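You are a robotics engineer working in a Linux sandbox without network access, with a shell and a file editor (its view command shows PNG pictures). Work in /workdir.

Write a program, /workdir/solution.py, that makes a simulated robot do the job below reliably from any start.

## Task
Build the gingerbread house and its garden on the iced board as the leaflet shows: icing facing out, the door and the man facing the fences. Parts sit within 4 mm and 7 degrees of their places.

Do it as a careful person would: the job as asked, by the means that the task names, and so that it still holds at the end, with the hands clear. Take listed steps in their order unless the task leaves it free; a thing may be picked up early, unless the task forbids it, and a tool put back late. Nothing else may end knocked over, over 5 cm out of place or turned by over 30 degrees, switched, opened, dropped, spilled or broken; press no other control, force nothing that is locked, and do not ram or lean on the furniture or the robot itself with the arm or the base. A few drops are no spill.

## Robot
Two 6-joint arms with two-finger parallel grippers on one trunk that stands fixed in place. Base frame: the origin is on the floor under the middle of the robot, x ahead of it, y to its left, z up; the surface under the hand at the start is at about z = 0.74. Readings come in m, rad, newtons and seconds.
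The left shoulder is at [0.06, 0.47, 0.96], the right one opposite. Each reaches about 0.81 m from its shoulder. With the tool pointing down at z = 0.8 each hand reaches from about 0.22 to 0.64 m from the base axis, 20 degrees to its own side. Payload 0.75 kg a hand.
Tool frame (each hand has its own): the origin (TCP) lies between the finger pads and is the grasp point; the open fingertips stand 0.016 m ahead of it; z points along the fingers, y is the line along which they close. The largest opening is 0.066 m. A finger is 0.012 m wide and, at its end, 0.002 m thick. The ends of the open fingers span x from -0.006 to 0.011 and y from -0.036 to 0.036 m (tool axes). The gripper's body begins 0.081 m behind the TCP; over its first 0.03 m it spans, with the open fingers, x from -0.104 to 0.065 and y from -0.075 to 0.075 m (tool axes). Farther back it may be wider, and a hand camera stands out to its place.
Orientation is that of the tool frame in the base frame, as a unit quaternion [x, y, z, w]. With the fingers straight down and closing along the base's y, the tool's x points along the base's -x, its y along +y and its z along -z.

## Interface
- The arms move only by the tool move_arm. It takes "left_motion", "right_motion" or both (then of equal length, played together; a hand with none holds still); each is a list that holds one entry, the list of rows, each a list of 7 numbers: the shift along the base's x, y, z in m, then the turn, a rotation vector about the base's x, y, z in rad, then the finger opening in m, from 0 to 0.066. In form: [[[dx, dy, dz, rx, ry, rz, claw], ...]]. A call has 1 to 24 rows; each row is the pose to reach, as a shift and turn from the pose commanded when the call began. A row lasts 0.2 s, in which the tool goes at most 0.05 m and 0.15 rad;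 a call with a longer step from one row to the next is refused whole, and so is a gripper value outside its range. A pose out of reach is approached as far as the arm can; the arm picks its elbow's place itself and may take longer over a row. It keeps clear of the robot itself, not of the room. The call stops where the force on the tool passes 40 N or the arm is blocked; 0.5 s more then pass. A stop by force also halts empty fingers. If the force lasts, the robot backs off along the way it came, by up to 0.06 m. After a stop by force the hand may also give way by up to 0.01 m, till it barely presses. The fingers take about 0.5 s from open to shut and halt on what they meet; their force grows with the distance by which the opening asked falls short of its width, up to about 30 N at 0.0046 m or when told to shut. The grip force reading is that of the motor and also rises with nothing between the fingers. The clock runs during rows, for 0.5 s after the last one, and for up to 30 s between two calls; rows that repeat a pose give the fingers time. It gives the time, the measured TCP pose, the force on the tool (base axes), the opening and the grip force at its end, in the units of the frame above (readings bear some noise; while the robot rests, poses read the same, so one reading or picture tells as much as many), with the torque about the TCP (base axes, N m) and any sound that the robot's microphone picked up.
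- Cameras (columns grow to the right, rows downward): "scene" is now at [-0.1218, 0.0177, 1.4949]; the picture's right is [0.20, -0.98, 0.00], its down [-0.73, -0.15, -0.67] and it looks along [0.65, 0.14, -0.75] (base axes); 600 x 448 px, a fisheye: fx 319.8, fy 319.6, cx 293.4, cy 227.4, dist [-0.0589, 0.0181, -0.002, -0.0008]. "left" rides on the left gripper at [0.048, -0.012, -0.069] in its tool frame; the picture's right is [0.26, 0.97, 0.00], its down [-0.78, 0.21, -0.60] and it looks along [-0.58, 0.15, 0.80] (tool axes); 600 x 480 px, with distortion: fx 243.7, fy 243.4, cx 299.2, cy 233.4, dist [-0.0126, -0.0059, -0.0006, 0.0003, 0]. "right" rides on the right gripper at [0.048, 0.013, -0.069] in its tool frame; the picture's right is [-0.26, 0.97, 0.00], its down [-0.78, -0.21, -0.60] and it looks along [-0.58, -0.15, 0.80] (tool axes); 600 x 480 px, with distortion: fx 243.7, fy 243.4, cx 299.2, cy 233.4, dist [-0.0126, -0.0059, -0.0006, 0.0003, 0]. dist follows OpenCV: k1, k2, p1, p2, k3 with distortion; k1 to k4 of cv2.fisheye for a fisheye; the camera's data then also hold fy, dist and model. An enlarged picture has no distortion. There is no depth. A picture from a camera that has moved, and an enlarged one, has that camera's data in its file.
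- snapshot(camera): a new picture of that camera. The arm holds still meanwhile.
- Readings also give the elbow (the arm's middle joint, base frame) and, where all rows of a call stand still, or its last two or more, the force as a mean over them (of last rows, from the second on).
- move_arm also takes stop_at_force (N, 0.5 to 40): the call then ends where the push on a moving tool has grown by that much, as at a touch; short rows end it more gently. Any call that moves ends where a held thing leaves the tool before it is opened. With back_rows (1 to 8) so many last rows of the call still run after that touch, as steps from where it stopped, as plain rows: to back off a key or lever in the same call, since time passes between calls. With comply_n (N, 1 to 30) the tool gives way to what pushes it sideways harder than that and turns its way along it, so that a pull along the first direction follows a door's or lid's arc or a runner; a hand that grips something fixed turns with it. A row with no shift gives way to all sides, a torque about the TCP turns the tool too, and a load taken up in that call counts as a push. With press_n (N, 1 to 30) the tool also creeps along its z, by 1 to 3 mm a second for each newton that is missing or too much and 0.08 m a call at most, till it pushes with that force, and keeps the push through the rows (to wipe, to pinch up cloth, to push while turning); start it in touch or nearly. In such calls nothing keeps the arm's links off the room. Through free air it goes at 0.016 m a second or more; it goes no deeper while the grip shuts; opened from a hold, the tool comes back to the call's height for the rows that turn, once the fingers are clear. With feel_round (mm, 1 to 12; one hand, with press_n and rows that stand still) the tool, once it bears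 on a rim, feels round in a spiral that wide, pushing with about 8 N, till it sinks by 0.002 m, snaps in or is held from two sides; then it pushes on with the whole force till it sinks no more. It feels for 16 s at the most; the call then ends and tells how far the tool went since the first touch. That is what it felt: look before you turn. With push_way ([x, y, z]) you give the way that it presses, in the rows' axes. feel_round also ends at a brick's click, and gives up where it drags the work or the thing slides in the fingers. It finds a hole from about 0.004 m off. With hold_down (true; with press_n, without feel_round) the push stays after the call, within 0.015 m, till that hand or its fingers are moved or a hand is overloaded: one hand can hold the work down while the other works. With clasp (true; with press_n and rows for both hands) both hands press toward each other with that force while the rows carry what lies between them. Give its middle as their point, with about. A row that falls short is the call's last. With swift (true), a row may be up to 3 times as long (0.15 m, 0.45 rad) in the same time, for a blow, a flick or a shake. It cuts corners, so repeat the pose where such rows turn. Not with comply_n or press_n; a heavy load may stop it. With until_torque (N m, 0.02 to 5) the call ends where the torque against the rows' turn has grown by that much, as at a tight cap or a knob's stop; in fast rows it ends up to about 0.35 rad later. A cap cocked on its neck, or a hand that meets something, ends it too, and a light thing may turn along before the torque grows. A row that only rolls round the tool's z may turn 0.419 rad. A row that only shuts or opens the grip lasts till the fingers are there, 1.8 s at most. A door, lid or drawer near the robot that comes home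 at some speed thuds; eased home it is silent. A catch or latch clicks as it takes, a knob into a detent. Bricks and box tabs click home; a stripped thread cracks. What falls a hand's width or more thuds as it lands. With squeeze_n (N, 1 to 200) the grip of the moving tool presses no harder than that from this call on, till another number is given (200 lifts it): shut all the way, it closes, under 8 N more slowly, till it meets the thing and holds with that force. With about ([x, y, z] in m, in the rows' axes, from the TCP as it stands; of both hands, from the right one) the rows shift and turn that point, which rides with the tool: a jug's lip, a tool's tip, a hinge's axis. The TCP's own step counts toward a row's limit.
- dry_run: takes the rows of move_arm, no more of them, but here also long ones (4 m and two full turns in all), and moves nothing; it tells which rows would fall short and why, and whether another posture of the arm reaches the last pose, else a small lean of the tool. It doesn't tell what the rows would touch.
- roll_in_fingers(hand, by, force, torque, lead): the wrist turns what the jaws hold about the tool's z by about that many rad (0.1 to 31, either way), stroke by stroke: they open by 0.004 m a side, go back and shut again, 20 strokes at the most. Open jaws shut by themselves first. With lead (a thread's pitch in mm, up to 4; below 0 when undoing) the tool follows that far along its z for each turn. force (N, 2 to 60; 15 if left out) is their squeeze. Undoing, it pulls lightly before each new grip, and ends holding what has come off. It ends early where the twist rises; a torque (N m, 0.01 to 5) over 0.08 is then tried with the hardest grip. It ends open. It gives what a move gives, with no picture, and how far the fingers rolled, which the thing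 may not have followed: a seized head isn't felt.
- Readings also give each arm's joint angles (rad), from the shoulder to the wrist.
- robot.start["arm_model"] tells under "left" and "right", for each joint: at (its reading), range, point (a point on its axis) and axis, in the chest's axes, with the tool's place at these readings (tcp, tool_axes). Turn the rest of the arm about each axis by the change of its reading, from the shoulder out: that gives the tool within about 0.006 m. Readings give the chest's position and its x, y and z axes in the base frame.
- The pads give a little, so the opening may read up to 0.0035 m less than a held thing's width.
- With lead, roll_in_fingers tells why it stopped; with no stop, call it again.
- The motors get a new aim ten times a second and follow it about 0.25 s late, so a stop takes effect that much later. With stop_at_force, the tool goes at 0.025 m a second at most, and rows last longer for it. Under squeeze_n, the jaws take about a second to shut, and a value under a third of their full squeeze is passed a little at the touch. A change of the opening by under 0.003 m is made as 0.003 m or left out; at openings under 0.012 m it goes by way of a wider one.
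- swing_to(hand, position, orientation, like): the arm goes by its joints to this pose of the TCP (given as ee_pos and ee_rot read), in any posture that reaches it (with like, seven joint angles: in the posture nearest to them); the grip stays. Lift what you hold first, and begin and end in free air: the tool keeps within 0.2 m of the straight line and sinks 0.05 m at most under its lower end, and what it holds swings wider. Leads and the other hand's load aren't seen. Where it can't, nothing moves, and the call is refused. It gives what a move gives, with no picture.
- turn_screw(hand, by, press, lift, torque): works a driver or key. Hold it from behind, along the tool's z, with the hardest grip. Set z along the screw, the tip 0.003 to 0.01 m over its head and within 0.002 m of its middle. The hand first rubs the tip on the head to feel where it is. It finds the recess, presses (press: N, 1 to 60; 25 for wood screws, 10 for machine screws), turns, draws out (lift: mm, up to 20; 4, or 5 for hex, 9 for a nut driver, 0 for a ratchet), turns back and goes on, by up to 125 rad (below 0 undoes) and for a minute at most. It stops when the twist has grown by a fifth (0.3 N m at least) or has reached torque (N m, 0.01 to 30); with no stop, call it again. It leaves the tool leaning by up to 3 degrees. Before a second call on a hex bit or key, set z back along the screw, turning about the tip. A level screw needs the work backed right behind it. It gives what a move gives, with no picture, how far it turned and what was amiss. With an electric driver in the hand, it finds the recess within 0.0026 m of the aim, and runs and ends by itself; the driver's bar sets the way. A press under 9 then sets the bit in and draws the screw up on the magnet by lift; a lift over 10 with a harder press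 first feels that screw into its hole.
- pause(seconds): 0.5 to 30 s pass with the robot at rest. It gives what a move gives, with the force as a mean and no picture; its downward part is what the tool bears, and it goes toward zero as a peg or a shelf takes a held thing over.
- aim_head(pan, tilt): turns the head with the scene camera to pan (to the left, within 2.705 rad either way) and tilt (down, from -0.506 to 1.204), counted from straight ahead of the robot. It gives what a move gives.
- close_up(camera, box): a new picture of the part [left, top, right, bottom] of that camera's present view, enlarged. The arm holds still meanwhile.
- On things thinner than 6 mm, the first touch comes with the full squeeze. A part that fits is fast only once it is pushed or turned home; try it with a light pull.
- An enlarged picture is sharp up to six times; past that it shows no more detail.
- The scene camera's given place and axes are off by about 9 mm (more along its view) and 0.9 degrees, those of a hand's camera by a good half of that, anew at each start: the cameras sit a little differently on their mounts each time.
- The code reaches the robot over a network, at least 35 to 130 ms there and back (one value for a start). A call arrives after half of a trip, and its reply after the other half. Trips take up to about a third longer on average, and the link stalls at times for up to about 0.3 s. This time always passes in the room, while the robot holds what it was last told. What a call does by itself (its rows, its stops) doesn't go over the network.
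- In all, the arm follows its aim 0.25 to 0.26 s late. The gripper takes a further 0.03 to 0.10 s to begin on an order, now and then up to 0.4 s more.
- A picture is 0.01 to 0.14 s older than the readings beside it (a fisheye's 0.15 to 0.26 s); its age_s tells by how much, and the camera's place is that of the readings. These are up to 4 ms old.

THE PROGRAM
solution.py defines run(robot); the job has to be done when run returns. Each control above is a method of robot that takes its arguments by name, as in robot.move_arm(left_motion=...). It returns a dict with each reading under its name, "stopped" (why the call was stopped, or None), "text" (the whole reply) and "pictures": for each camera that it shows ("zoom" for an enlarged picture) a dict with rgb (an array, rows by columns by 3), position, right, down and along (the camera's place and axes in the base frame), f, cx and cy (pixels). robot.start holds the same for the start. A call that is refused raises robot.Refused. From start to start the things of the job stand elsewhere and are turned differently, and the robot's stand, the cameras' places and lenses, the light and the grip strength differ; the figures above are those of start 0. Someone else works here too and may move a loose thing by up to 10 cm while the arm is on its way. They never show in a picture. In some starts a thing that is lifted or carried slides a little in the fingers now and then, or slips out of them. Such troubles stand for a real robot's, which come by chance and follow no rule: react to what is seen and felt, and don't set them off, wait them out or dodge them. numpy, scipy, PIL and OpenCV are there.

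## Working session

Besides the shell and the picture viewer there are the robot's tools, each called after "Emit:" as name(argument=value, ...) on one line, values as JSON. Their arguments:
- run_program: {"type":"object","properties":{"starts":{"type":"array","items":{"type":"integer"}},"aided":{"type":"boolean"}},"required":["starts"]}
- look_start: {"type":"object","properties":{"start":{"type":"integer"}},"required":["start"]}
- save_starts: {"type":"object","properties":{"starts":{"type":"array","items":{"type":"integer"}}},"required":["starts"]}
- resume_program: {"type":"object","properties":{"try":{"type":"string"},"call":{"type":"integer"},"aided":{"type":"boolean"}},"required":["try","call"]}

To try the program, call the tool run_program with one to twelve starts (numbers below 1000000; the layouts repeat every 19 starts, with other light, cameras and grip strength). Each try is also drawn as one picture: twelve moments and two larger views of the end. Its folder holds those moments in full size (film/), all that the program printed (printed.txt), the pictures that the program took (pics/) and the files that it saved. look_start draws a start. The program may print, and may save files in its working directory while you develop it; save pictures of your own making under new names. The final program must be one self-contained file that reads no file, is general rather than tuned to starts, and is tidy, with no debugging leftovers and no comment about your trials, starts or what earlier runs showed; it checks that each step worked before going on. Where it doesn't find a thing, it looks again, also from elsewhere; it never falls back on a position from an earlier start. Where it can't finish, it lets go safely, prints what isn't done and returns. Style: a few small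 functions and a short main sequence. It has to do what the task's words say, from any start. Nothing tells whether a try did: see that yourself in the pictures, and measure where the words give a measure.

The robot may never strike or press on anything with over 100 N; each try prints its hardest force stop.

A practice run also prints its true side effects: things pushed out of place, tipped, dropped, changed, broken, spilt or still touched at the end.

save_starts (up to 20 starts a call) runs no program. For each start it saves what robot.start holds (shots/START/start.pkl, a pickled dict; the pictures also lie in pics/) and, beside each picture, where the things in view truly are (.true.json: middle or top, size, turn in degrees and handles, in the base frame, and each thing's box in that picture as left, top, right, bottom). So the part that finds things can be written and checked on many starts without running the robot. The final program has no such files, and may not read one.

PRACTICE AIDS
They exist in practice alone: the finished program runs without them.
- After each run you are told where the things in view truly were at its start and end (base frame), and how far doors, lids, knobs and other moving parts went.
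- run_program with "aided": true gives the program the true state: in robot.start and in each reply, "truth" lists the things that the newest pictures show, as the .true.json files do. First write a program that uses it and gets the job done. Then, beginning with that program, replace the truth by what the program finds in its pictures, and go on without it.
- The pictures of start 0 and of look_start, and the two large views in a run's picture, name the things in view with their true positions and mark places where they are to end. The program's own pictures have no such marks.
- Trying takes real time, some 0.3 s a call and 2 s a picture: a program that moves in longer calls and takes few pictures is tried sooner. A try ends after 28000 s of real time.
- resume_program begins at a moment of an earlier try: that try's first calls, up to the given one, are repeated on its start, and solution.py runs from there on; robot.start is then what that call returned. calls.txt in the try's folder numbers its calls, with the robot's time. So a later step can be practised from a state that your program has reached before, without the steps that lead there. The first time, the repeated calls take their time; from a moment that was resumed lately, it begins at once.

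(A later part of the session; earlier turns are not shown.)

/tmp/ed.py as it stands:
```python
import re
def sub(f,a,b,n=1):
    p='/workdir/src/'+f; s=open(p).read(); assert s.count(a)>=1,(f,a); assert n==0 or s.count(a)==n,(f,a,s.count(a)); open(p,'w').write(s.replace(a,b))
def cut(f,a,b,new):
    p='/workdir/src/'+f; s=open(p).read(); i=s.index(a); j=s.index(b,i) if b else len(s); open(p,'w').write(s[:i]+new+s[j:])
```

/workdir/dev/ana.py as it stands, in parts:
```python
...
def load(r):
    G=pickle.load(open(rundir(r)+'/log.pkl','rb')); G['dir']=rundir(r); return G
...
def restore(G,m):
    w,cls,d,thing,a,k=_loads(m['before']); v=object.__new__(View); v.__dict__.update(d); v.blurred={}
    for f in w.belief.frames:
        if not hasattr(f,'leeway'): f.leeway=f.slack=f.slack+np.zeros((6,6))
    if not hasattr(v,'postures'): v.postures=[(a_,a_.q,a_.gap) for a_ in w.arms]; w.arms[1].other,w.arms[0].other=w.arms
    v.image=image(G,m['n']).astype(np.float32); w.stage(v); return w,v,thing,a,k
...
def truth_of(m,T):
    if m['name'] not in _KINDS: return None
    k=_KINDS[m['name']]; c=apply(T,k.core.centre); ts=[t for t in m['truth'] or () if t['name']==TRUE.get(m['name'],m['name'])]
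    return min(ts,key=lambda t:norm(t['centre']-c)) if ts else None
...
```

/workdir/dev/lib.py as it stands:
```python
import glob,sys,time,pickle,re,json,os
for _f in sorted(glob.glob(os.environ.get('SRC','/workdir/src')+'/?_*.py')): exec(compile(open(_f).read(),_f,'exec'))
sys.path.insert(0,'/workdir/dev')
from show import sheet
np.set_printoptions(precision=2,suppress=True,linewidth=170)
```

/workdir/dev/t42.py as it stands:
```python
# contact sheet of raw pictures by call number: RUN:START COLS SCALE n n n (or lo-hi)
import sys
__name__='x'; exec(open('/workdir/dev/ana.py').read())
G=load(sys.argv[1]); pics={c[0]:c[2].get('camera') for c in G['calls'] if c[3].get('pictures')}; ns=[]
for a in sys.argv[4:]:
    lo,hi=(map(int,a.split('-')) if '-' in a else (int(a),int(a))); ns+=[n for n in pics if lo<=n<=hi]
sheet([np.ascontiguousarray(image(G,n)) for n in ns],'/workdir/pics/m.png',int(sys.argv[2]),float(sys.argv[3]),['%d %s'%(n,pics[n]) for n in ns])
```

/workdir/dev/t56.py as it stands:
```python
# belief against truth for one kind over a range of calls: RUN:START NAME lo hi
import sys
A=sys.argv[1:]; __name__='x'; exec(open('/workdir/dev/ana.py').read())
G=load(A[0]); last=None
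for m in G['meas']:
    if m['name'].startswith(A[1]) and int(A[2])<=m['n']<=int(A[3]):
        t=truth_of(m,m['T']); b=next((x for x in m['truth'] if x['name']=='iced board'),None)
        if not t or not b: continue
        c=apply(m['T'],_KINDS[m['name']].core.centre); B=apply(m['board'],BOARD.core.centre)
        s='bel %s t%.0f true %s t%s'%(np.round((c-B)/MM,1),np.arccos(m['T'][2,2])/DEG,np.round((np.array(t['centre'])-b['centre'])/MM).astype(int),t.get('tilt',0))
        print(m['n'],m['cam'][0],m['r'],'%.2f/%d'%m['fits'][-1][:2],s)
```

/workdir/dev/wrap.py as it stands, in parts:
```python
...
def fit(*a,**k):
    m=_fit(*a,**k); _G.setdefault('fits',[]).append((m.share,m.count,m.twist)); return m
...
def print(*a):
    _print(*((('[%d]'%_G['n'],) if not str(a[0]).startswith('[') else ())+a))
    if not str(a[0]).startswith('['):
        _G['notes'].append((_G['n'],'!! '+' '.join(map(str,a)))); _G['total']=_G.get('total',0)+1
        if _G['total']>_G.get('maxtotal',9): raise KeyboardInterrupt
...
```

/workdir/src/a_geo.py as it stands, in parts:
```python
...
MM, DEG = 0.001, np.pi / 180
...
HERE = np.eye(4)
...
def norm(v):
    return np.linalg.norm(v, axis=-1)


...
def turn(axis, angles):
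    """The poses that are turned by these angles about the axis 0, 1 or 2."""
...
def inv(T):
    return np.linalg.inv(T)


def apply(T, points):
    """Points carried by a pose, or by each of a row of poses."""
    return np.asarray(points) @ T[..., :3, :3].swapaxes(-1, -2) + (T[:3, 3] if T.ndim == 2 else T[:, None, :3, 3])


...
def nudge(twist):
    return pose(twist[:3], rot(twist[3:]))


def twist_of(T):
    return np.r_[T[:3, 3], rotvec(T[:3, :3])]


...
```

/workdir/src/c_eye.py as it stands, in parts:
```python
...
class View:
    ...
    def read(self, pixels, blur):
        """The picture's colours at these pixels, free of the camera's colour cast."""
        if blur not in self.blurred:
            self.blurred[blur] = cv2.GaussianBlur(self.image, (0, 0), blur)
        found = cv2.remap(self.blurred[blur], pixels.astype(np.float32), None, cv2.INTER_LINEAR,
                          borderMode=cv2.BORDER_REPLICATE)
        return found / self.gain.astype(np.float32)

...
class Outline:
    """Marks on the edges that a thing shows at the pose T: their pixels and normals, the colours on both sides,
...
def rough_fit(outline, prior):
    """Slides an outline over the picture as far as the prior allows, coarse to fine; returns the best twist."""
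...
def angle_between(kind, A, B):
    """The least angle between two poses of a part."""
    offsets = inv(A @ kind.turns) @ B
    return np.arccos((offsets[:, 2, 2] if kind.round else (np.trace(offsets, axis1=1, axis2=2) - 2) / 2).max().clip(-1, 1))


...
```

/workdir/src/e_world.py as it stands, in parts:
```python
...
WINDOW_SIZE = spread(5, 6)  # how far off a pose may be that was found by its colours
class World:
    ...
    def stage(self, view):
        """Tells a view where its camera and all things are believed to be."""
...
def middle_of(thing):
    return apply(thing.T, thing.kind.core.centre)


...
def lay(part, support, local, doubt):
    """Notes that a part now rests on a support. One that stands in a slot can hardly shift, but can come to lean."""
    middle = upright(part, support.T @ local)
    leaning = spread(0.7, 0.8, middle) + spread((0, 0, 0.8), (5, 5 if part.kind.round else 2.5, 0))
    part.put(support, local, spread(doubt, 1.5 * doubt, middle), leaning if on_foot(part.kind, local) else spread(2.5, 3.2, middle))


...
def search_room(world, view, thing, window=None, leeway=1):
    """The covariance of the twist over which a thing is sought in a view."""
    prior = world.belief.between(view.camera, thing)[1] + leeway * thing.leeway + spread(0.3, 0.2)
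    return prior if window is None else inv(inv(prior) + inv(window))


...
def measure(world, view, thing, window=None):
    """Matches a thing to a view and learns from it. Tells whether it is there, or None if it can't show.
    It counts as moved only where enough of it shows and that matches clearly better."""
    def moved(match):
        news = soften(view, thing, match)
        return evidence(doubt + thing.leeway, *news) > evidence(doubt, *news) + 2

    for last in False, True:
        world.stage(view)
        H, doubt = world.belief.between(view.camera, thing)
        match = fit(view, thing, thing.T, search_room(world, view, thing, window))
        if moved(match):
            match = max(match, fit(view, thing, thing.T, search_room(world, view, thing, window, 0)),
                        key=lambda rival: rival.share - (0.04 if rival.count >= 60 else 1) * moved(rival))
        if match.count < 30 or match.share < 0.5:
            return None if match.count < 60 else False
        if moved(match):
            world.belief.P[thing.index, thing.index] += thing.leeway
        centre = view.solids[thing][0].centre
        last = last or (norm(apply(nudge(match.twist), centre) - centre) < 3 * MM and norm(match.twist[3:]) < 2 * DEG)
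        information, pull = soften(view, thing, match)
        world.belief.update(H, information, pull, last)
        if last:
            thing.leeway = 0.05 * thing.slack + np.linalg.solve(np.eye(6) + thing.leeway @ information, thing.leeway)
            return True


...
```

```bash
cd /workdir && cat > dev/t61.py <<'EOF'
# changes of the truth over the calls: RUN:START lo hi names...
import sys
A=sys.argv[1:]; __name__='x'; exec(open('/workdir/dev/ana.py').read())
G=load(A[0]); last={}
for n,name,kw,o in G['calls']:
    if int(A[1])<=n<=int(A[2]):
        s=[]
        for x in o.get('truth') or []:
            if any(a in x['name'] for a in A[3:]):
                v=(*np.round(np.array(x['centre'])/MM).astype(int).tolist(),x['yaw'],x.get('tilt',0))
                if v not in last.setdefault(x['name'],[]): s.append('%s %s'%(x['name'][-9:],v)); last[x['name']].append(v)
        arm=[k[0] for k in kw if k.endswith('_motion')]
        if s or arm: print(n,'%.0f'%o.get('time',0),name[:5],*(['%s %s F%s g%.1f'%(arm[0],np.round(np.array(o[('left' if arm[0]=='l' else 'right')+'_ee_pos'])/MM),np.round(o[('left' if arm[0]=='l' else 'right')+'_wrist_force']),o[('left' if arm[0]=='l' else 'right')+'_finger_gap']/MM)] if arm and 'time' in o else []),'; '.join(s))
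EOF
timeout 200 python dev/t61.py 18:147 305 340 board wall gable roof | cut -c1-260
```

```text
305 0 close ced board (462, -113, 756, -90.0, 0); oor gable (450, -114, 814, -90.0, 0); dow gable (544, -113, 814, 90.0, 0); side wall (499, -163, 785, 0.0, 0); side wall (496, -62, 785, 180.0, 0); read roof (381, -112, 780, 1.0, 1); read roof (681, 364, 754, 
308 618 move_ l [ 376. -114.  796.] F[-2.  4.  1.] g20.9 read roof (381, -112, 779, 1.0, 0)
310 0 close read roof (381, -113, 779, 1.0, 0)
312 621 move_ l [ 376. -114.  796.] F[-3.  5.  0.] g30.8 read roof (382, -113, 779, 1.0, 0)
313 622 move_ l [ 374. -104.  812.] F[ 4. -7. -2.] g30.8 
314 624 move_ l [370. -86. 847.] F[ 2. -5. -2.] g30.8 
316 632 move_ l [ 404.  404. 1261.] F[ 2. -1.  2.] g30.8 
317 635 move_ l [ 221.  620. 1080.] F[1. 2. 1.] g30.8 
318 638 move_ r [ 382. -111.  850.] F[-2. -3.  0.] g30.1 
320 642 move_ r [ 381. -111.  817.] F[0. 0. 2.] g30.1 
322 646 move_ r [ 380. -112.  789.] F[-0.  0.  1.] g30.1 
323 648 move_ r [ 380. -111.  789.] F[0. 1. 4.] g20.5 
324 649 move_ r [ 380. -111.  805.] F[ 1.  0. -3.] g20.7 ced board (451, -116, 756, -89.0, 0); oor gable (439, -115, 814, -89.0, 0); dow gable (532, -114, 814, 92.0, 0); side wall (487, -167, 785, 1.0, 0); side wall (484, -68, 785, -179.0, 9); read roof (383, 
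325 651 move_ r [ 380. -111.  830.] F[ 0.  0. -3.] g20.7 read roof (383, -115, 821, 2.0, 3)
327 0 close read roof (383, -115, 822, 2.0, 3)
328 656 move_ r [ 346. -150.  920.] F[ 2.  4. -2.] g20.7 read roof (349, -153, 911, 2.0, 5)
329 661 move_ r [ 402. -157.  932.] F[-3. -2. -1.] g20.5 read roof (395, -150, 924, -136.0, 28)
330 666 move_ r [ 495. -193.  977.] F[-4. -1.  0.] g20.5 read roof (505, -181, 979, 101.0, 50)
331 668 move_ r [ 488. -196.  877.] F[ 0.  0. -0.] g20.5 read roof (498, -184, 876, 89.0, 46)
333 0 close read roof (498, -184, 875, 89.0, 46)
334 675 move_ r [ 449. -445.  993.] F[ 3.  0. -0.] g20.5 read roof (451, -434, 987, 159.0, 30)
335 678 move_ r [ 221. -620. 1080.] F[ 2. -2.  1.] g20.5 read roof (218, -618, 1066, -137.0, 4)
337 682 move_ r [ 451. -425.  986.] F[-2.  0. -1.] g20.5 read roof (453, -412, 980, 156.0, 31)
338 685 move_ r [ 476. -198.  880.] F[-2. -0.  0.] g20.5 read roof (485, -186, 878, 90.0, 44)
339 0 close read roof (486, -185, 879, 90.0, 44)
```

```bash
cd /workdir && cat > dev/t62.py <<'EOF'
# sudden moves of steady things
import sys
A=sys.argv[1:]; __name__='x'; exec(open('/workdir/dev/ana.py').read())
for R in A:
    try: G=load(R)
    except Exception as e: continue
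    last={}
    for n,name,kw,o in G['calls']:
        for x in o.get('truth') or []:
            if x['name'] in('iced board','wall stand','trimmings stand','candy rest'):
                c=np.array(x['centre'])
                if x['name'] in last and norm(c-last[x['name']][0])>0.003:
                    note=[t for k,t in G['notes'] if k<=n][-1:]
                    print(R,n,'(from %d)'%last[x['name']][2],x['name'],np.round((c-last[x['name']][0])/MM),x['yaw']-last[x['name']][1],note)
                last[x['name']]=c,x['yaw'],n
EOF
timeout 560 python dev/t62.py $(ls runs | grep -E '^01[2-8]_') | cut -c1-200
```

```text
013_start66 74 (from 73) wall stand [ 3. -1.  0.] 1.0 ['pick_up left window gable']
017_start121 135 (from 134) iced board [9. 6. 0.] 1.0 ['pick_up right window gable']
018_start147 324 (from 323) iced board [-11.  -3.   0.] 1.0 ['pick_up right roof']
```

```bash
cd /workdir && ls runs | grep -E '^01[0-8]_' | cut -c1-3 | uniq -c | tr '\n' ' '; timeout 200 python dev/t61.py 17:121 124 140 board gable | cut -c1-260; grep -n "someone\|moved" runs/018_start147/calls.txt | head; sed -n 320,328p runs/018_start147/calls.txt | cut -c1-300
```

```text
      4 010       8 011      10 012       2 013      12 014      12 015      12 016      12 017      12 018 124 280 move_ r [575. -93. 818.] F[ 6.  3. -2.] g17.3 ced board (498, -7, 756, -90.0, 0); oor gable (537, 243, 812, -90.0, 0); dow gable (590, -8, 813, 90.0, 12)
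127 287 move_ l [ 513.  470. 1000.] F[ 3. -1. -1.] g65.9 
128 291 move_ l [ 220.  619. 1079.] F[2. 2. 1.] g65.9 
129 292 move_ r [576. -85. 860.] F[ 4.  2. -2.] g17.3 
132 297 move_ r [575. -54. 842.] F[-4. -4.  4.] g19.8 dow gable (591, -7, 813, 90.0, 13)
135 301 move_ r [588. -43. 842.] F[-8. -8. 11.] g19.2 ced board (507, -1, 756, -89.0, 0); dow gable (602, 0, 813, 91.0, 16)
136 303 move_ r [578. -36. 826.] F[-1. -1.  4.] g19.8 ced board (508, -1, 756, -89.0, 0); dow gable (602, 1, 814, 91.0, 14)
137 304 move_ r [578. -36. 826.] F[-7. -7.  3.] g19.6 dow gable (602, 1, 813, 91.0, 14)
138 306 move_ r [573. -31. 824.] F[-3. -2.  1.] g0.0 dow gable (600, 1, 813, 91.0, 12)
139 306 move_ r [573. -30. 824.] F[-4. -1.  2.] g19.9 dow gable (601, 1, 813, 91.0, 12)
140 313 move_ r [ 534.  -45. 1217.] F[ 1.  0. -0.] g19.9 
320 642.2 s move_arm
321 642.3 s close_up
322 645.7 s move_arm
323 647.6 s move_arm
324 649.2 s move_arm
325 651.2 s move_arm
326 651.3 s close_up
327 653.0 s close_up
328 656.2 s move_arm
```

```bash
cd /workdir && timeout 100 python dev/t42.py 18:147 3 0.75 321 326 327 332 336 378
```

```text
(no output)
```

View /workdir/pics/m.png

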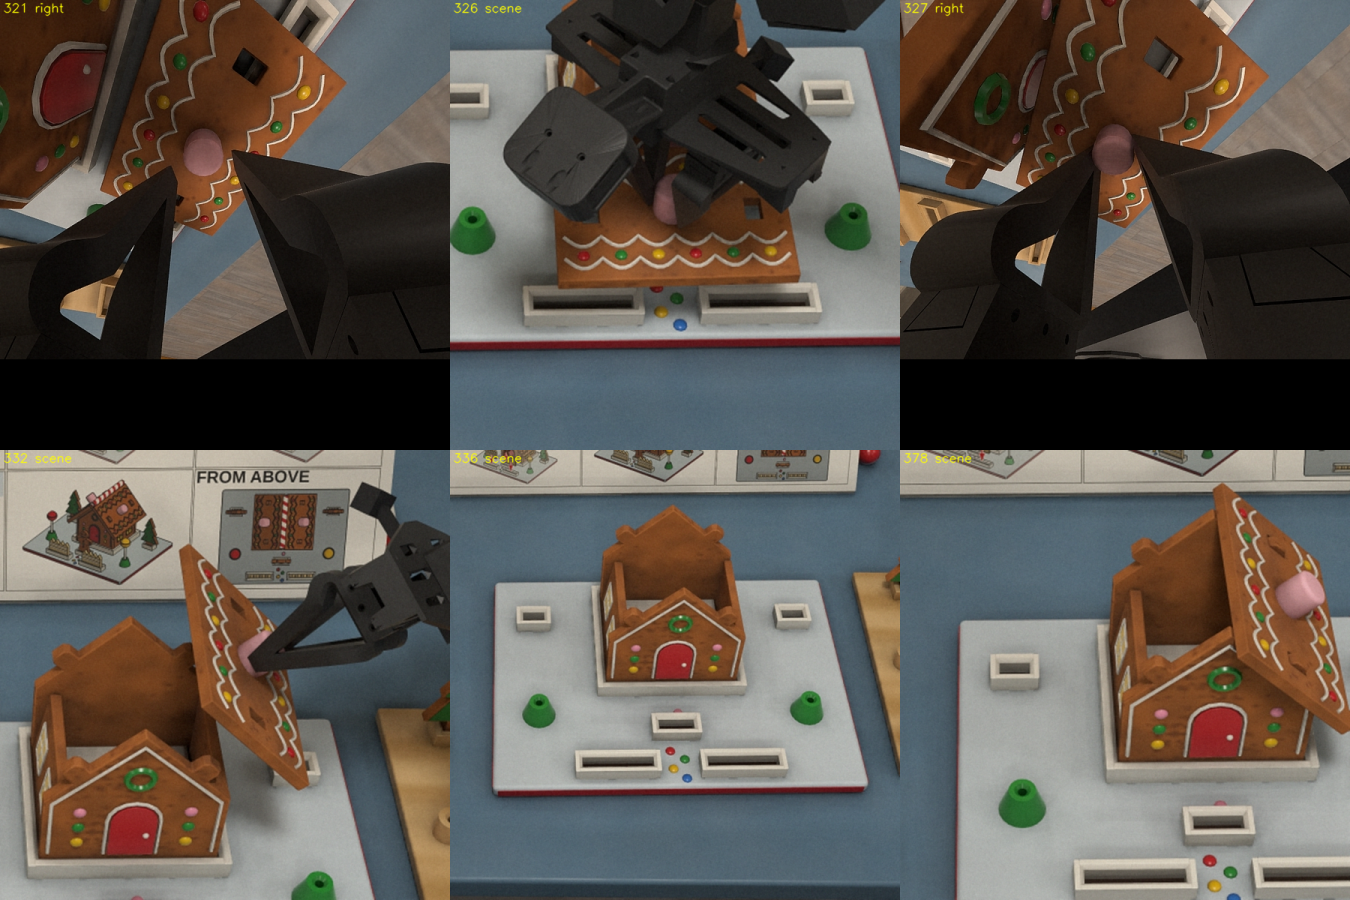

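```bash
cd /workdir && sed -n '/^class Outline/,/^class Search/p' src/c_eye.py
```

```text
class Outline:
    """Marks on the edges that a thing shows at the pose T: their pixels and normals, the colours on both sides,
    and how they move with a twist of the thing, in the camera's frame (drift) and in the picture (flow)."""

    def __init__(self, view, thing, T, most):
        self.view, self.kind = view, thing.kind
        solid = view.solids[thing][0]
        view.solids[thing] = solid, T
        local = inv(view.T) @ T
        ends = solid.lines(inv(local)[:3, 3])
        a, b = (apply(local, solid.corners[ends[:, k]]) for k in (0, 1))
        length = norm(b - a) * view.f / np.maximum(np.minimum(a[:, 2], b[:, 2]), 0.05)
        total = np.cumsum(length)
        run = np.arange(1, total[-1], spacing := max(3.0, total[-1] / 6000))
        edge = np.searchsorted(total, run)
        points = b[edge] + ((total[edge] - run) / length[edge])[:, None] * (a - b)[edge]
        pixels = view.project(points)
        normals = unit(view.project(points + 1e-3 * (b - a)[edge]) - pixels)[:, ::-1] * (1, -1)
        normals *= np.maximum(1, GRAIN * view.f / points[:, 2:].clip(0.05))
        keep = np.flatnonzero((points[:, 2] > 0.02) & np.all((pixels > 4) & (pixels < view.size - 5), 1))
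        keep = keep[::(stride := len(keep) // (4 * most) + 1)]
        keep = keep[view.expect(pixels[keep])[0] > points[keep, 2] - 0.4 * MM]
        across = np.array([[-1], [1]]) * normals[keep, None]
        depths, sides, paints = view.expect(pixels[keep, None] + 0.8 * across)
        crowded = norm(view.expect(pixels[keep, None] + 2.2 * across)[2] - paints).max(1) > 35
        if len(keep):  # where the background isn't as expected, it is taken as it is seen
            seen = view.read(pixels[keep, None] + 5 * across, 1.5)
            strange = (depths > points[keep, 2:] + 15 * MM) & (np.maximum(alike(seen, sides), alike(seen, sides[:, ::-1])) < 0.3)
            sides[strange] = paints[strange] = seen[strange]
        pale = (np.ptp(paints, axis=2) < 30).all(1) & (paints.min((1, 2)) > 100) & (self.kind in LOLLIES)
        strong = np.flatnonzero(((norm(sides[:, 1] - sides[:, 0]) > 35) | pale) & ~crowded)
        self.length = spacing * stride * points[keep[strong], 2].sum() / view.f
        strong = strong[np.linspace(0, len(strong) - 1, min(most, len(strong))).astype(int)]
        self.pixels, self.normals, self.sides = pixels[keep[strong]], normals[keep[strong]], sides[strong]
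        loose = self.kind is not None and not self.kind.steady  # beside a part's outline, either side may be in shadow
        shadows = np.where(loose & (np.ptp(depths[strong], axis=1) > MM)[:, None, None], [(1, 1), (0.4, 1), (1, 0.4)], 1)
        self.wanted = np.diff(shadows[..., None] * self.sides[:, None], axis=2)[:, :, 0].astype(np.float32)
        self.pale = pale[strong, None]  # a white stick may show lighter or darker than a pale ground
        self.trust = np.where(norm(paints[strong, 1] - paints[strong, 0]) > 35, 1, 0.3)  # shade alone is a poor guide
        self.span = norm(self.normals) * points[keep[strong], 2] / view.f
        self.points = apply(inv(local), points[keep[strong]])
        self.move(T)

    def move(self, T):
        local = inv(self.view.T) @ T
        self.seen = p = apply(local, self.points)
        self.pixels = self.view.project(p)
        shift = np.broadcast_to(local[:3, :3], (len(p), 3, 3))
        self.drift = np.concatenate([shift, np.cross(self.points[:, None], shift)], 2)
        self.flow = (self.drift[:, :2] - p[:, :2, None] / p[:, 2:, None] * self.drift[:, 2:]) * self.view.f / p[:, 2:, None]

    def likeness(self, pixels, blur):
        """For each mark (rows) at each of its trial pixels (columns): the step in colour, and its worth from 0 to 1."""
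        seen = [self.view.read(pixels + s * (1.0 + blur) * self.normals[:, None], blur) for s in (-1, 1)]
        if self.kind is CANDY:
            seen = [without_stripes(colours) for colours in seen]
        step = ((seen[1] - seen[0]) @ unit(self.wanted).astype(np.float32).swapaxes(1, 2)).max(2)
        if self.pale.any():
            step = np.where(self.pale, norm(seen[1] - seen[0]), step)
        miss = sum(tint_miss(seen[k], self.sides[:, k], self.sides[:, 1 - k]) for k in (0, 1)) if self.kind else 0
        return step, np.clip(step / np.where(self.pale, 35, 0.45 * norm(self.wanted[:, :1])), 0, 1) * np.exp(-miss)

    def edges(self, reach):
        """Each mark's three likeliest edges along its normal: their offsets, in lengths of the normal, and their worth."""
        t = np.arange(-reach - 1, reach + 2.0)
        step, worth = self.likeness(self.pixels[:, None] + t[:, None] * self.normals[:, None], 0.6)
        left, mid, right = step[:, :-2], step[:, 1:-1], step[:, 2:]
        worth = np.where((mid > left) & (mid >= right) & (mid > 9), worth[:, 1:-1], 0)
        offsets = t[1:-1] + np.clip(0.5 * (left - right) / np.minimum(left - 2 * mid + right, -1e-6), -0.5, 0.5)
        order = np.argsort(-worth, axis=1)[:, :3]
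        return np.take_along_axis(offsets, order, 1), np.take_along_axis(worth, order, 1)


def rough_fit(outline, prior):
    """Slides an outline over the picture as far as the prior allows, coarse to fine; returns the best twist."""
    root = np.linalg.cholesky(prior)
    _, sizes, modes = np.linalg.svd((outline.flow @ root).reshape(-1, 6) / np.sqrt(len(outline.flow)), full_matrices=False)
    moves = (outline.drift @ root @ modes.T).transpose(0, 2, 1).astype(np.float32)

    def value_of(trials, blur):
        pixels = outline.view.project(outline.seen[:, None].astype(np.float32) + trials.astype(np.float32) @ moves)
        return outline.trust @ outline.likeness(pixels, blur)[1] * (1 - 0.012 * (trials ** 2).sum(1))

    def search(start, free, reach, blur):
        steps = [np.arange(-(n := int(min(reach, 3.3 * s) / (1.3 * blur))), n + 1) * 1.3 * blur / s if k in free else [0]
                 for k, s in enumerate(sizes + 1e-9)]
        trials = start + np.array(list(itertools.product(*steps)))
        trials = trials[norm(trials) < max(3.6, norm(start) + 0.5)]
        return trials, np.concatenate([value_of(batch, blur) for batch in np.array_split(trials, len(trials) // 2000 + 1)])

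    coarse = int(np.clip(sizes[0] / 5, 1, 8))
    trials, worth = search(np.zeros(6), (0, 1, 2) if sizes[2] > 1.5 * coarse else (0, 1), 30 * coarse, coarse)
    rivals = []
    while len(rivals) < 4 and (worth.max() > 0 or not rivals):
        best = trials[worth.argmax()] if rivals else np.zeros(6)
        worth[norm((trials - best) * sizes) < 3 * coarse] = 0
        for blur in sorted({coarse, (coarse + 1) // 2, (coarse + 3) // 4, 1}, reverse=True):
            for free in (0, 1, 2), (3, 4, 5), (0, 1, 2):
                near, value = search(best, free, 4 * blur, blur)
                best = near[value.argmax()]
        rivals.append((value.max(), tuple(best)))
    return root @ modes.T @ max(rivals)[1]


def fit(view, thing, T, prior):
    """Fits a thing to the picture, from the pose T on. The match holds the twist from there, the information about
    it and its pull, the share of the marks that were found, their number, and the outline's size in pixels.
    A seventh unknown is how far the blur shifts all edges toward their darker sides."""
    outline, stiffness = Outline(view, thing, T, 160), block_diag(inv(prior), 1 / 0.6 ** 2)
    x = rough = np.r_[rough_fit(outline, prior) if len(outline.points) >= 15 else np.zeros(6), 0]
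    for reach, widths in (8, (4, 3, 2, 1.5)), (4, (1.5, 1, 0.8)), (3, (0.8, 0.7)):
        if reach > 3:
            outline = Outline(view, thing, T @ nudge(x[:6]), 450)
        if len(outline.points) < 15:
            return Match(x[:6], np.zeros((6, 6)), np.zeros(6), 0.0, len(outline.points), 0.0, 0.0)
        outline.move(T @ nudge(x[:6]))
        lengths, darker = norm(outline.normals)[:, None], np.tanh((outline.sides[:, 0] - outline.sides[:, 1]).sum(1) / 150)
        J = np.c_[np.einsum('ij,ijk->ik', outline.normals / lengths, outline.flow), darker] / lengths
        offsets, worth = outline.edges(reach)
        offsets, change = offsets - x[6] * J[:, 6:], np.zeros(7)
        say = outline.trust / np.maximum(1, outline.trust.sum() * (1 / 70 + (0.3 * GRAIN / outline.span) ** 2))
        for width in np.repeat(widths, 2):
            miss = offsets - (J @ change)[:, None]
            weight = worth / (1 + (miss / width) ** 2) ** 2
            pick = np.arange(len(J)), weight.argmax(1)
            weighted = J.T * weight[pick] * say / max(1, width) ** 2
            information = weighted @ J
            change = np.linalg.solve(information + stiffness, weighted @ offsets[pick] - stiffness @ (x - rough))
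        pull = weighted @ offsets[pick] + information @ x
        x = np.r_[twist_of(nudge(x[:6]) @ nudge(change[:6])), x[6] + change[6]]
    drop = np.c_[np.eye(6), -information[:6, 6] / (information + stiffness)[6, 6]]
    found = (np.abs(miss[pick]) < 1.3) & (worth[pick] > 0.15)
    return Match(x[:6], drop @ information[:, :6], drop @ pull, np.average(found, weights=outline.trust), len(found),
                 norm(outline.pixels.std(0)), outline.length)


class Search:
```

```bash
cd /workdir && cat > dev/t63.py <<'EOF'
import sys
A=sys.argv[1:]; __name__='x'; exec(open('/workdir/dev/ana.py').read())
G=load('18:147')
for m in G['meas']:
    if m['n'] in(378,380) and m['name']=='side wall':
        print(m['n'],[(round(f[0],2),f[1]) for f in m['fits']])
        for a in (0,-14,-7,7,14):
            w,v,thing,aa,k=restore(G,m)
            lay(thing,w.board,thing.local@turn(0,a*DEG),0.7); w.stage(v)
            mt=fit(v,thing,thing.T,search_room(w,v,thing,WINDOW_SIZE))
            T=thing.T@nudge(mt.twist)
            print(a,round(mt.share,2),mt.count,np.round((apply(T,thing.kind.core.centre)-middle_of(w.board))/MM,1),np.round(np.arccos(T[2,2])/DEG))
EOF
timeout 200 python dev/t63.py
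```

```text
378 [(np.float64(0.5), 448), (np.float64(0.21), 433)]
0 0.63 450 [33.4 55.3 28.1] 5.0
-14 0.89 376 [34.5 48.2 28. ] 9.0
-7 0.91 365 [34.6 48.1 28.2] 9.0
7 0.5 450 [32.8 54.9 27.9] 5.0
14 0.65 185 [32.6 54.3 27.6] 5.0
380 [(np.float64(0.51), 450), (np.float64(0.32), 450), (np.float64(0.5), 450)]
0 0.65 450 [33.4 55.3 28.1] 4.0
-14 0.89 374 [34.5 48.2 28. ] 9.0
-7 0.9 365 [34.6 48.1 28.2] 9.0
7 0.5 450 [33.1 54.9 28. ] 5.0
14 0.67 185 [32.5 54.4 27.6] 6.0
```

```bash
cd /workdir && cat > /tmp/e2.py <<'EOF'
exec(open('/tmp/ed.py').read())
sub('c_eye.py','''def fit(view, thing, T, prior):
    """Fits a thing to the picture, from the pose T on. The match holds the twist from there, the information about
    it and its pull, the share of the marks that were found, their number, and the outline's size in pixels.
    A seventh unknown is how far the blur shifts all edges toward their darker sides."""
    outline, stiffness = Outline(view, thing, T, 160), block_diag(inv(prior), 1 / 0.6 ** 2)
    x = rough = np.r_[rough_fit(outline, prior) if len(outline.points) >= 15 else np.zeros(6), 0]
''','''def fit(view, thing, T, prior, guess=HERE):
    """Fits a thing to the picture, from a guess of how it has moved from T. The match holds the twist from T, the
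    information about it and its pull, the share of the marks that were found, their number, and the outline's size in pixels.
    A seventh unknown is how far the blur shifts all edges toward their darker sides."""
    outline, stiffness = Outline(view, thing, T @ guess, 160), block_diag(inv(prior), 1 / 0.6 ** 2)
    x = rough = np.r_[twist_of(guess @ nudge(rough_fit(outline, prior))) if len(outline.points) >= 15 else np.zeros(6), 0]
''')
sub('e_world.py','''        match = fit(view, thing, thing.T, search_room(world, view, thing, window))
        if moved(match):
            match = max(match, fit(view, thing, thing.T, search_room(world, view, thing, window, 0)),
                        key=lambda rival: rival.share - (0.04 if rival.count >= 60 else 1) * moved(rival))
''','''        rivals = [fit(view, thing, thing.T, room := search_room(world, view, thing, window))]
        if moved(rivals[0]):
            rivals.append(fit(view, thing, thing.T, search_room(world, view, thing, window, 0)))
        if max(rival.share for rival in rivals) < 0.7 and room[3, 3] > (4 * DEG) ** 2 and rivals[0].count >= 60:
            rivals += [fit(view, thing, thing.T, room, turn(0, lean * DEG)) for lean in (-8, 8)]
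        match = max(rivals, key=lambda rival: rival.share - (0.04 if rival.count >= 60 else 1) * moved(rival))
''')
EOF
timeout 20 python /tmp/e2.py; grep -n "def truth_of" -A8 dev/ana.py
cat > dev/t64.py <<'EOF'
# re-measures poor matches with the present source; compares with the logged results
import sys
A=sys.argv[1:]; __name__='x'; exec(open('/workdir/dev/ana.py').read())
def err(m,T,thing):
    t=truth_of(m,T)
    if not t: return None
    return norm(apply(T,thing.kind.core.centre)-t['centre'])/MM, abs(np.degrees(np.arccos(np.clip(T[2,2],-1,1)))-t.get('tilt',0))
for R in A:
    G=load(R); n=0
    for m in G['meas']:
        if m['name'] in('fingers','iced board') or not m['fits'] or max(f[0] for f in m['fits'][:2])>=0.7 or m['fits'][0][1]<60: continue
        w,v,thing,a,k=restore(G,m)
        if search_room(w,v,thing,*a,**k)[3,3]<=(4*DEG)**2: continue
        n+=1; r=measure(w,v,thing,*a,**k)
        if r!=m['r'] or norm(apply(thing.T,thing.kind.core.centre)-apply(m['T'],thing.kind.core.centre))>0.0007 or angle_between(thing.kind,thing.T,m['T'])>1.5*DEG:
            print(R,m['n'],m['cam'][0],m['name'],'held' if m['held'] else '',m['r'],'->',r,[(round(float(f[0]),2),f[1]) for f in m['fits']],np.round(err(m,m['T'],thing) or 0,1),'->',np.round(err(m,thing.T,thing) or 0,1),flush=True)
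    print(R,n,flush=True)
EOF
export OMP_NUM_THREADS=1 OPENBLAS_NUM_THREADS=1; (timeout 560 python dev/t64.py 18:147 18:133 18:135 18:136 18:137 18:138 > /tmp/a1.txt 2>&1 & timeout 560 python dev/t64.py 18:140 18:141 18:144 18:145 18:150 18:151 > /tmp/a2.txt 2>&1; wait); cat /tmp/a1.txt /tmp/a2.txt | cut -c1-200
```

```text
61:def truth_of(m,T):
62-    if m['name'] not in _KINDS: return None
63-    k=_KINDS[m['name']]; c=apply(T,k.core.centre); ts=[t for t in m['truth'] or () if t['name']==TRUE.get(m['name'],m['name'])]
64-    return min(ts,key=lambda t:norm(t['centre']-c)) if ts else None
65-def board_error(G):
66-    ms=[m for m in G['meas'] if m['name']=='iced board' and m['r'] and truth_of(m,m['T'])]
67-    return lambda n:(lambda m:m['T'][:3,3]-np.r_[truth_of(m,m['T'])['centre'][:2],TABLE])(min(ms,key=lambda m:abs(m['n']-n)))
68-if __name__=='__main__' and cmd=='tr':
69-    be=board_error(G); lo,hi=int(sys.argv[3]),int(sys.argv[4])
18:147 326 s roof held False -> True [(0.49, 450), (0.51, 450), (0.46, 450)] [3.3 2.7] -> [2.4 2.3]
18:147 378 s side wall  False -> True [(0.5, 448), (0.21, 433)] [7.1 8.6] -> [3.1 0.3]
18:147 380 s side wall  True -> True [(0.51, 450), (0.32, 450), (0.5, 450)] [9.7 4.2] -> [3.2 0.2]
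18:147 17
18:133 365 s roof held True -> True [(0.53, 450)] [7.3 0.9] -> [7.4 2.6]
18:133 386 r door gable  True -> True [(0.51, 63)] [5.1 0.8] -> [6.1 0.1]
18:133 386 r roof held True -> True [(0.63, 378), (0.21, 380), (0.63, 372)] [6.4 0.8] -> [7.  0.1]
18:133 18
18:135 289 s roof held True -> True [(0.55, 284), (0.57, 285), (0.55, 271)] [6.5 2.5] -> [7.4 2.5]
18:135 343 s roof held False -> True [(0.5, 450)] [7.2 0.1] -> [6.9 0.9]
18:135 352 r roof held True -> True [(0.55, 450)] [5.6 0.7] -> [6.2 0.1]
18:135 21
18:136 583 l yellow lollipop held True -> True [(0.68, 148)] [4.8 0.4] -> [5.7 3.3]
18:136 20
18:137 369 s roof held False -> True [(0.48, 385)] [5.5 0.5] -> [6.3 0.2]
18:137 13
18:138 413 r window gable  False -> None [(0.07, 81)] [4.9 0.3] -> [4.9 0.3]
18:138 14
18:140 15
18:141 296 l window gable  True -> True [(0.6, 149), (0.35, 152), (0.72, 148)] [8.  5.2] -> [9.7 7. ]
18:141 972 r fence  True -> True [(0.62, 224), (0.6, 154)] [4.  0.3] -> [3.4 0.2]
18:141 15
18:144 854 l fence held True -> True [(0.62, 253), (0.14, 225), (0.89, 254)] [2.4 1.6] -> [2.5 3.2]
18:144 16
18:145 319 s roof held False -> True [(0.46, 450)] [4.7 0.4] -> [4.8 1.8]
18:145 14
18:150 317 s roof held False -> True [(0.49, 450)] [1.8 0.5] -> [1.9 1.3]
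18:150 332 l roof held True -> True [(0.63, 334)] [2.1 0.8] -> [2.4 0.7]
18:150 22
18:151 631 l fence held False -> None [(0.21, 75)] [3.1 0.8] -> [3.1 0.8]
18:151 20
```

```bash
cd /workdir && timeout 200 python dev/ana.py 18:141 ls | grep '#' | cut -c1-100 | sed -n 8,34p | tr '\n' ';'; timeout 200 python dev/t56.py 18:141 'window' 230 520 | cut -c1-120 | awk '{k=$5 $6 $7 $8; if (k!=p) print; p=k}' | head -60
```

```text
#225 hand_over left side wall;#244 put_down right side wall;#281 pick_up left roof;#291 put_down left roof;#309 !! the roof goes askew;#311 put_down left roof;#335 !! the left arm can't reach;#338 hand_over left roof;#356 hand_over right roof;#374 put_down left roof;#398 !! the roof doesn't go in;#400 put_down left roof;#426 !! the roof doesn't go in;#428 put_down left roof;#452 !! the roof doesn't go in;#454 put_down left roof;#480 !! the roof doesn't go in;#482 hand_over left roof;#498 hand_over right roof;#518 put_down left roof;#544 pick_up left roof;#557 put_down left roof;#591 pick_up right candy stick;#601 put_down right candy stick;#633 pick_up right tree;#643 hand_over right tree;#659 put_down left tree;249 s True 0.82/97 bel [80.5  0.2 57.9] t0 true [81  0 58] t0
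250 r True 0.81/109 bel [80.5  0.1 57.8] t0 true [81  0 58] t0
254 s True 0.92/60 bel [80.5  0.1 57.9] t0 true [81  0 58] t0
265 r True 0.78/170 bel [80.5  0.2 57.9] t0 true [82  0 58] t0
267 l True 0.87/238 bel [80.6  0.2 57.9] t0 true [81  0 58] t0
281 s True 0.99/159 bel [80.6  0.2 58. ] t0 true [81  0 58] t0
296 l True 0.72/148 bel [86.2 -0.5 59. ] t5 true [81  0 58] t0
299 r None 0.85/26 bel [86.4 -0.6 59. ] t5 true [81  0 58] t0
300 s None 0.00/0 bel [85.1 -0.5 59. ] t4 true [81  0 58] t0
301 l True 0.83/147 bel [80.7 -0.5 58.1] t0 true [81  0 58] t0
305 r True 0.76/31 bel [81.  -0.5 58. ] t0 true [81  1 58] t0
306 s None 0.00/0 bel [81.1 -0.4 58. ] t0 true [81  1 58] t0
307 l True 0.86/141 bel [81.3 -0.3 58.2] t0 true [81  1 58] t0
313 s None 0.00/0 bel [81.2  0.  58.4] t0 true [81  1 58] t0
314 l True 0.96/119 bel [81.3  0.2 58.3] t0 true [81  1 58] t0
318 r True 0.67/34 bel [80.2 -0.5 59.8] t3 true [81  1 58] t0
319 s None 0.00/0 bel [80.4 -0.3 59.7] t3 true [81  1 58] t0
320 l True 0.83/144 bel [80.4 -0.4 59.7] t2 true [81  1 58] t0
324 r True 0.65/42 bel [80.4 -0.3 59.6] t2 true [81  1 58] t0
325 s None 0.00/0 bel [80.6 -0.1 59.5] t2 true [81  1 58] t0
326 l True 0.84/156 bel [80.4 -0.  59.7] t2 true [81  1 58] t0
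328 r None 0.81/27 bel [80.5  0.1 59.6] t2 true [81  1 58] t0
329 s None 0.00/0 bel [80.5  0.3 59.6] t2 true [81  1 58] t0
330 l True 0.86/160 bel [80.6  0.4 59.6] t2 true [81  1 58] t0
332 r True 0.79/35 bel [80.6  0.5 59.6] t2 true [81  1 58] t0
333 s None 0.00/0 bel [80.7  0.6 59.6] t2 true [81  1 58] t0
334 l True 0.81/163 bel [80.7  0.7 59.7] t2 true [81  1 58] t0
377 s True 0.98/53 bel [80.7  0.4 59.8] t2 true [81  1 58] t0
378 l True 0.78/188 bel [81.   0.7 59.3] t1 true [81  1 58] t0
382 s None 0.94/28 bel [81.   0.8 59.2] t2 true [81  1 58] t0
383 l True 0.79/195 bel [81.1  0.8 59.1] t1 true [81  1 58] t0
386 r None 0.88/28 bel [81.   0.8 59.1] t1 true [81  1 58] t0
388 l True 0.88/179 bel [81.1  0.9 59. ] t1 true [81  1 58] t0
390 r None 0.83/27 bel [81.1  0.9 58.9] t1 true [81  2 58] t0
392 l True 0.88/182 bel [81.2  1.  58.8] t1 true [81  2 57] t0
394 r None 0.81/27 bel [81.3  1.  58.7] t1 true [81  2 57] t0
395 s None 0.00/14 bel [81.3  1.1 58.7] t1 true [81  2 57] t0
396 l True 0.86/185 bel [81.3  1.  58.6] t1 true [81  2 58] t0
402 s True 0.94/58 bel [81.3  0.9 58.5] t1 true [81  1 58] t0
403 l True 0.72/197 bel [81.4  0.9 58.5] t1 true [81  1 58] t0
407 s True 0.91/35 bel [81.4  0.9 58.4] t1 true [81  1 58] t0
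408 l True 0.76/195 bel [81.4  0.9 58.3] t1 true [81  1 58] t0
411 s None 1.00/23 bel [81.4  0.9 58.4] t1 true [81  1 58] t0
412 l True 0.88/176 bel [81.5  0.9 58.2] t1 true [81  1 58] t0
414 r True 0.83/31 bel [81.4  1.  58.2] t1 true [81  1 58] t0
415 s None 0.93/20 bel [81.4  1.  58.3] t1 true [81  1 58] t0
416 l True 0.68/163 bel [81.5 -0.2 58.8] t1 true [81  1 58] t0
420 l True 0.86/148 bel [82.3  1.6 58.5] t1 true [81  2 58] t0
422 r True 0.79/30 bel [81.3  2.2 59.2] t1 true [80  2 58] t1
423 s None 1.00/17 bel [81.4  2.2 59.3] t1 true [81  2 58] t1
424 l True 0.89/193 bel [81.3  2.4 59. ] t1 true [81  2 58] t0
430 s True 0.94/76 bel [81.5  1.  57.6] t0 true [81  1 58] t0
431 l True 0.73/191 bel [81.5  1.  57.5] t0 true [81  1 58] t0
434 r None 0.86/27 bel [81.5  1.1 57.5] t0 true [81  1 58] t0
435 s True 0.96/45 bel [81.6  1.  57.4] t0 true [81  1 58] t0
436 l True 0.70/120 bel [81.6  1.  57.5] t0 true [81  1 58] t0
440 r True 0.78/30 bel [81.6  1.  57.4] t0 true [81  1 58] t0
441 s True 0.99/52 bel [81.5  1.1 57.6] t0 true [81  1 58] t0
442 l True 0.83/119 bel [81.4  1.1 57.7] t0 true [81  1 58] t0
444 r None 0.91/26 bel [81.5  1.1 57.6] t0 true [81  1 58] t0
```

```bash
cd /workdir && timeout 200 python dev/t56.py 18:141 'roof' 295 545 | cut -c1-120 | awk '$2!="s"' | awk 'NR%2==0' | head -60; timeout 100 python dev/t61.py 18:141 384 398 roof gable | cut -c1-200
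```

```text
299 r True 0.71/450 bel [ 33.2 -53.3 103. ] t45 true [ 32 -53 103] t45
305 r True 0.77/450 bel [ 32.  -44.4  97.2] t42 true [ 31 -49  99] t41
314 l True 0.50/386 bel [ 35.8 -74.5 126.1] t45 true [ 33 -74 127] t45
320 l True 0.64/378 bel [ 33.  -54.5 103.9] t45 true [ 31 -55 105] t45
326 l True 0.59/360 bel [ 32.4 -49.   99.7] t43 true [ 31 -49 101] t42
330 l True 0.63/355 bel [ 33.2 -48.8 100.4] t44 true [ 32 -49 101] t43
334 l True 0.66/357 bel [ 34.3 -49.2 100.1] t44 true [ 33 -50 101] t43
345 r True 0.80/277 bel [-64.6 -26.  171.1] t26 true [-64 -26 169] t26
356 r True 0.83/213 bel [-65.  -25.5 169.2] t26 true [-64 -25 168] t26
362 l False 0.49/427 bel [-66.9  30.5 173.2] t12 true [-66  32 173] t12
374 l True 0.92/294 bel [-65.8  30.  175.5] t12 true [-66  32 175] t12
381 r True 0.66/450 bel [ 33.4 -53.4 102.1] t46 true [ 33 -54 102] t45
386 r True 0.70/450 bel [ 32.  -46.3  97.5] t47 true [ 31 -51 100] t44
390 r True 0.68/450 bel [ 31.3 -46.2  97.3] t46 true [ 30 -50  99] t44
394 r True 0.52/450 bel [ 29.1 -48.6  98.5] t45 true [ 28 -48  99] t43
403 l True 0.72/450 bel [ 34.1 -70.4 122.1] t42 true [ 33 -70 121] t42
408 l True 0.60/450 bel [ 35.  -54.8 103.1] t46 true [ 34 -54 104] t45
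412 l True 0.67/409 bel [ 31.2 -51.1 100.5] t45 true [ 30 -51 101] t45
416 l False 0.32/378 bel [ 31.5 -50.3 100.1] t45 true [ 31 -50 100] t45
420 l True 0.76/408 bel [ 33.  -49.1  97.9] t47 true [ 31 -49  98] t46
424 l True 0.73/425 bel [ 30.8 -48.4  99.9] t45 true [ 30 -48 101] t43
434 r True 0.74/450 bel [ 33.9 -54.1 103.2] t45 true [ 33 -54 103] t44
440 r True 0.68/450 bel [ 32.9 -48.3 100. ] t45 true [ 32 -50 101] t45
444 r True 0.68/450 bel [ 32.6 -46.6  97. ] t48 true [ 32 -50  99] t46
448 r True 0.64/450 bel [ 32.4 -50.4  99.7] t45 true [ 31 -51 100] t45
457 l False 0.37/450 bel [ 35.1 -71.7 123.3] t43 true [ 34 -72 123] t43
462 l True 0.52/431 bel [ 33.8 -54.2 103.6] t45 true [ 33 -54 105] t44
470 l True 0.57/450 bel [ 32.  -50.2  99.2] t45 true [ 31 -50 100] t45
474 l True 0.62/403 bel [ 31.8 -50.4  99.8] t45 true [ 31 -50 100] t45
478 l True 0.58/450 bel [ 31.4 -50.2  99.7] t45 true [ 30 -50 100] t45
488 r True 0.87/227 bel [-65.5 -28.2 174. ] t99 true [-66 -29 174] t99
498 r True 0.76/147 bel [-65.9 -29.3 171.6] t98 true [-67 -29 172] t99
507 l True 0.83/450 bel [ 10.4 -29.4 169.9] t16 true [ 10 -29 169] t16
518 l True 0.51/450 bel [ 10.3 -30.7 167.3] t16 true [ 11 -30 167] t16
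528 r True 0.74/450 bel [ 32.7 -54.9 102.2] t45 true [ 32 -56 102] t45
534 r True 0.68/450 bel [ 35.6 -47.5  97.8] t45 true [ 34 -49  98] t43
538 r True 0.67/450 bel [ 34.7 -43.9  94.8] t45 true [ 33 -45  95] t45
544 l True 0.86/450 bel [ 34.7 -43.6  93.5] t45 true [ 34 -44  94] t45
384 828 move_ l [426. -31. 875.] F[ 4. -5. -2.] g20.3 oor gable (379, 28, 814, -90.0, 0); dow gable (473, 29, 814, 90.0, 0); read roof (425, -26, 861, -89.0, 44); read roof (500, 518, 754, 13.0, 0)
385 830 move_ l [424. -28. 870.] F[ 4. -6. -0.] g20.3 read roof (423, -23, 856, -90.0, 44)
387 0 close read roof (423, -22, 856, -90.0, 44)
389 835 move_ l [423. -26. 869.] F[-2.  1.  1.] g20.7 oor gable (378, 28, 814, -90.0, 1); dow gable (473, 30, 814, 90.0, 0); read roof (422, -22, 855, -90.0, 44)
391 0 close dow gable (473, 30, 813, 90.0, 0); read roof (422, -21, 854, -90.0, 45)
393 841 move_ l [421. -25. 869.] F[ 3. -6.  0.] g20.7 oor gable (377, 28, 814, -90.0, 2); read roof (420, -20, 855, -91.0, 43)
394 0 close read roof (420, -20, 855, -90.0, 43)
395 0 close oor gable (378, 28, 814, -90.0, 2)
396 0 close read roof (421, -20, 855, -90.0, 43)
397 846 move_ l [426. -30. 876.] F[-4.  4.  0.] g20.7 oor gable (380, 29, 814, -90.0, 0); read roof (424, -26, 863, -88.0, 42)
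398 848 move_ l [427. -47. 894.] F[-5.  4.  0.] g20.7 read roof (425, -42, 880, -88.0, 42)
```

```bash
cd /workdir && timeout 100 python dev/t42.py 18:141 3 0.75 386 387 388 394 395 396
```

```text
(no output)
```

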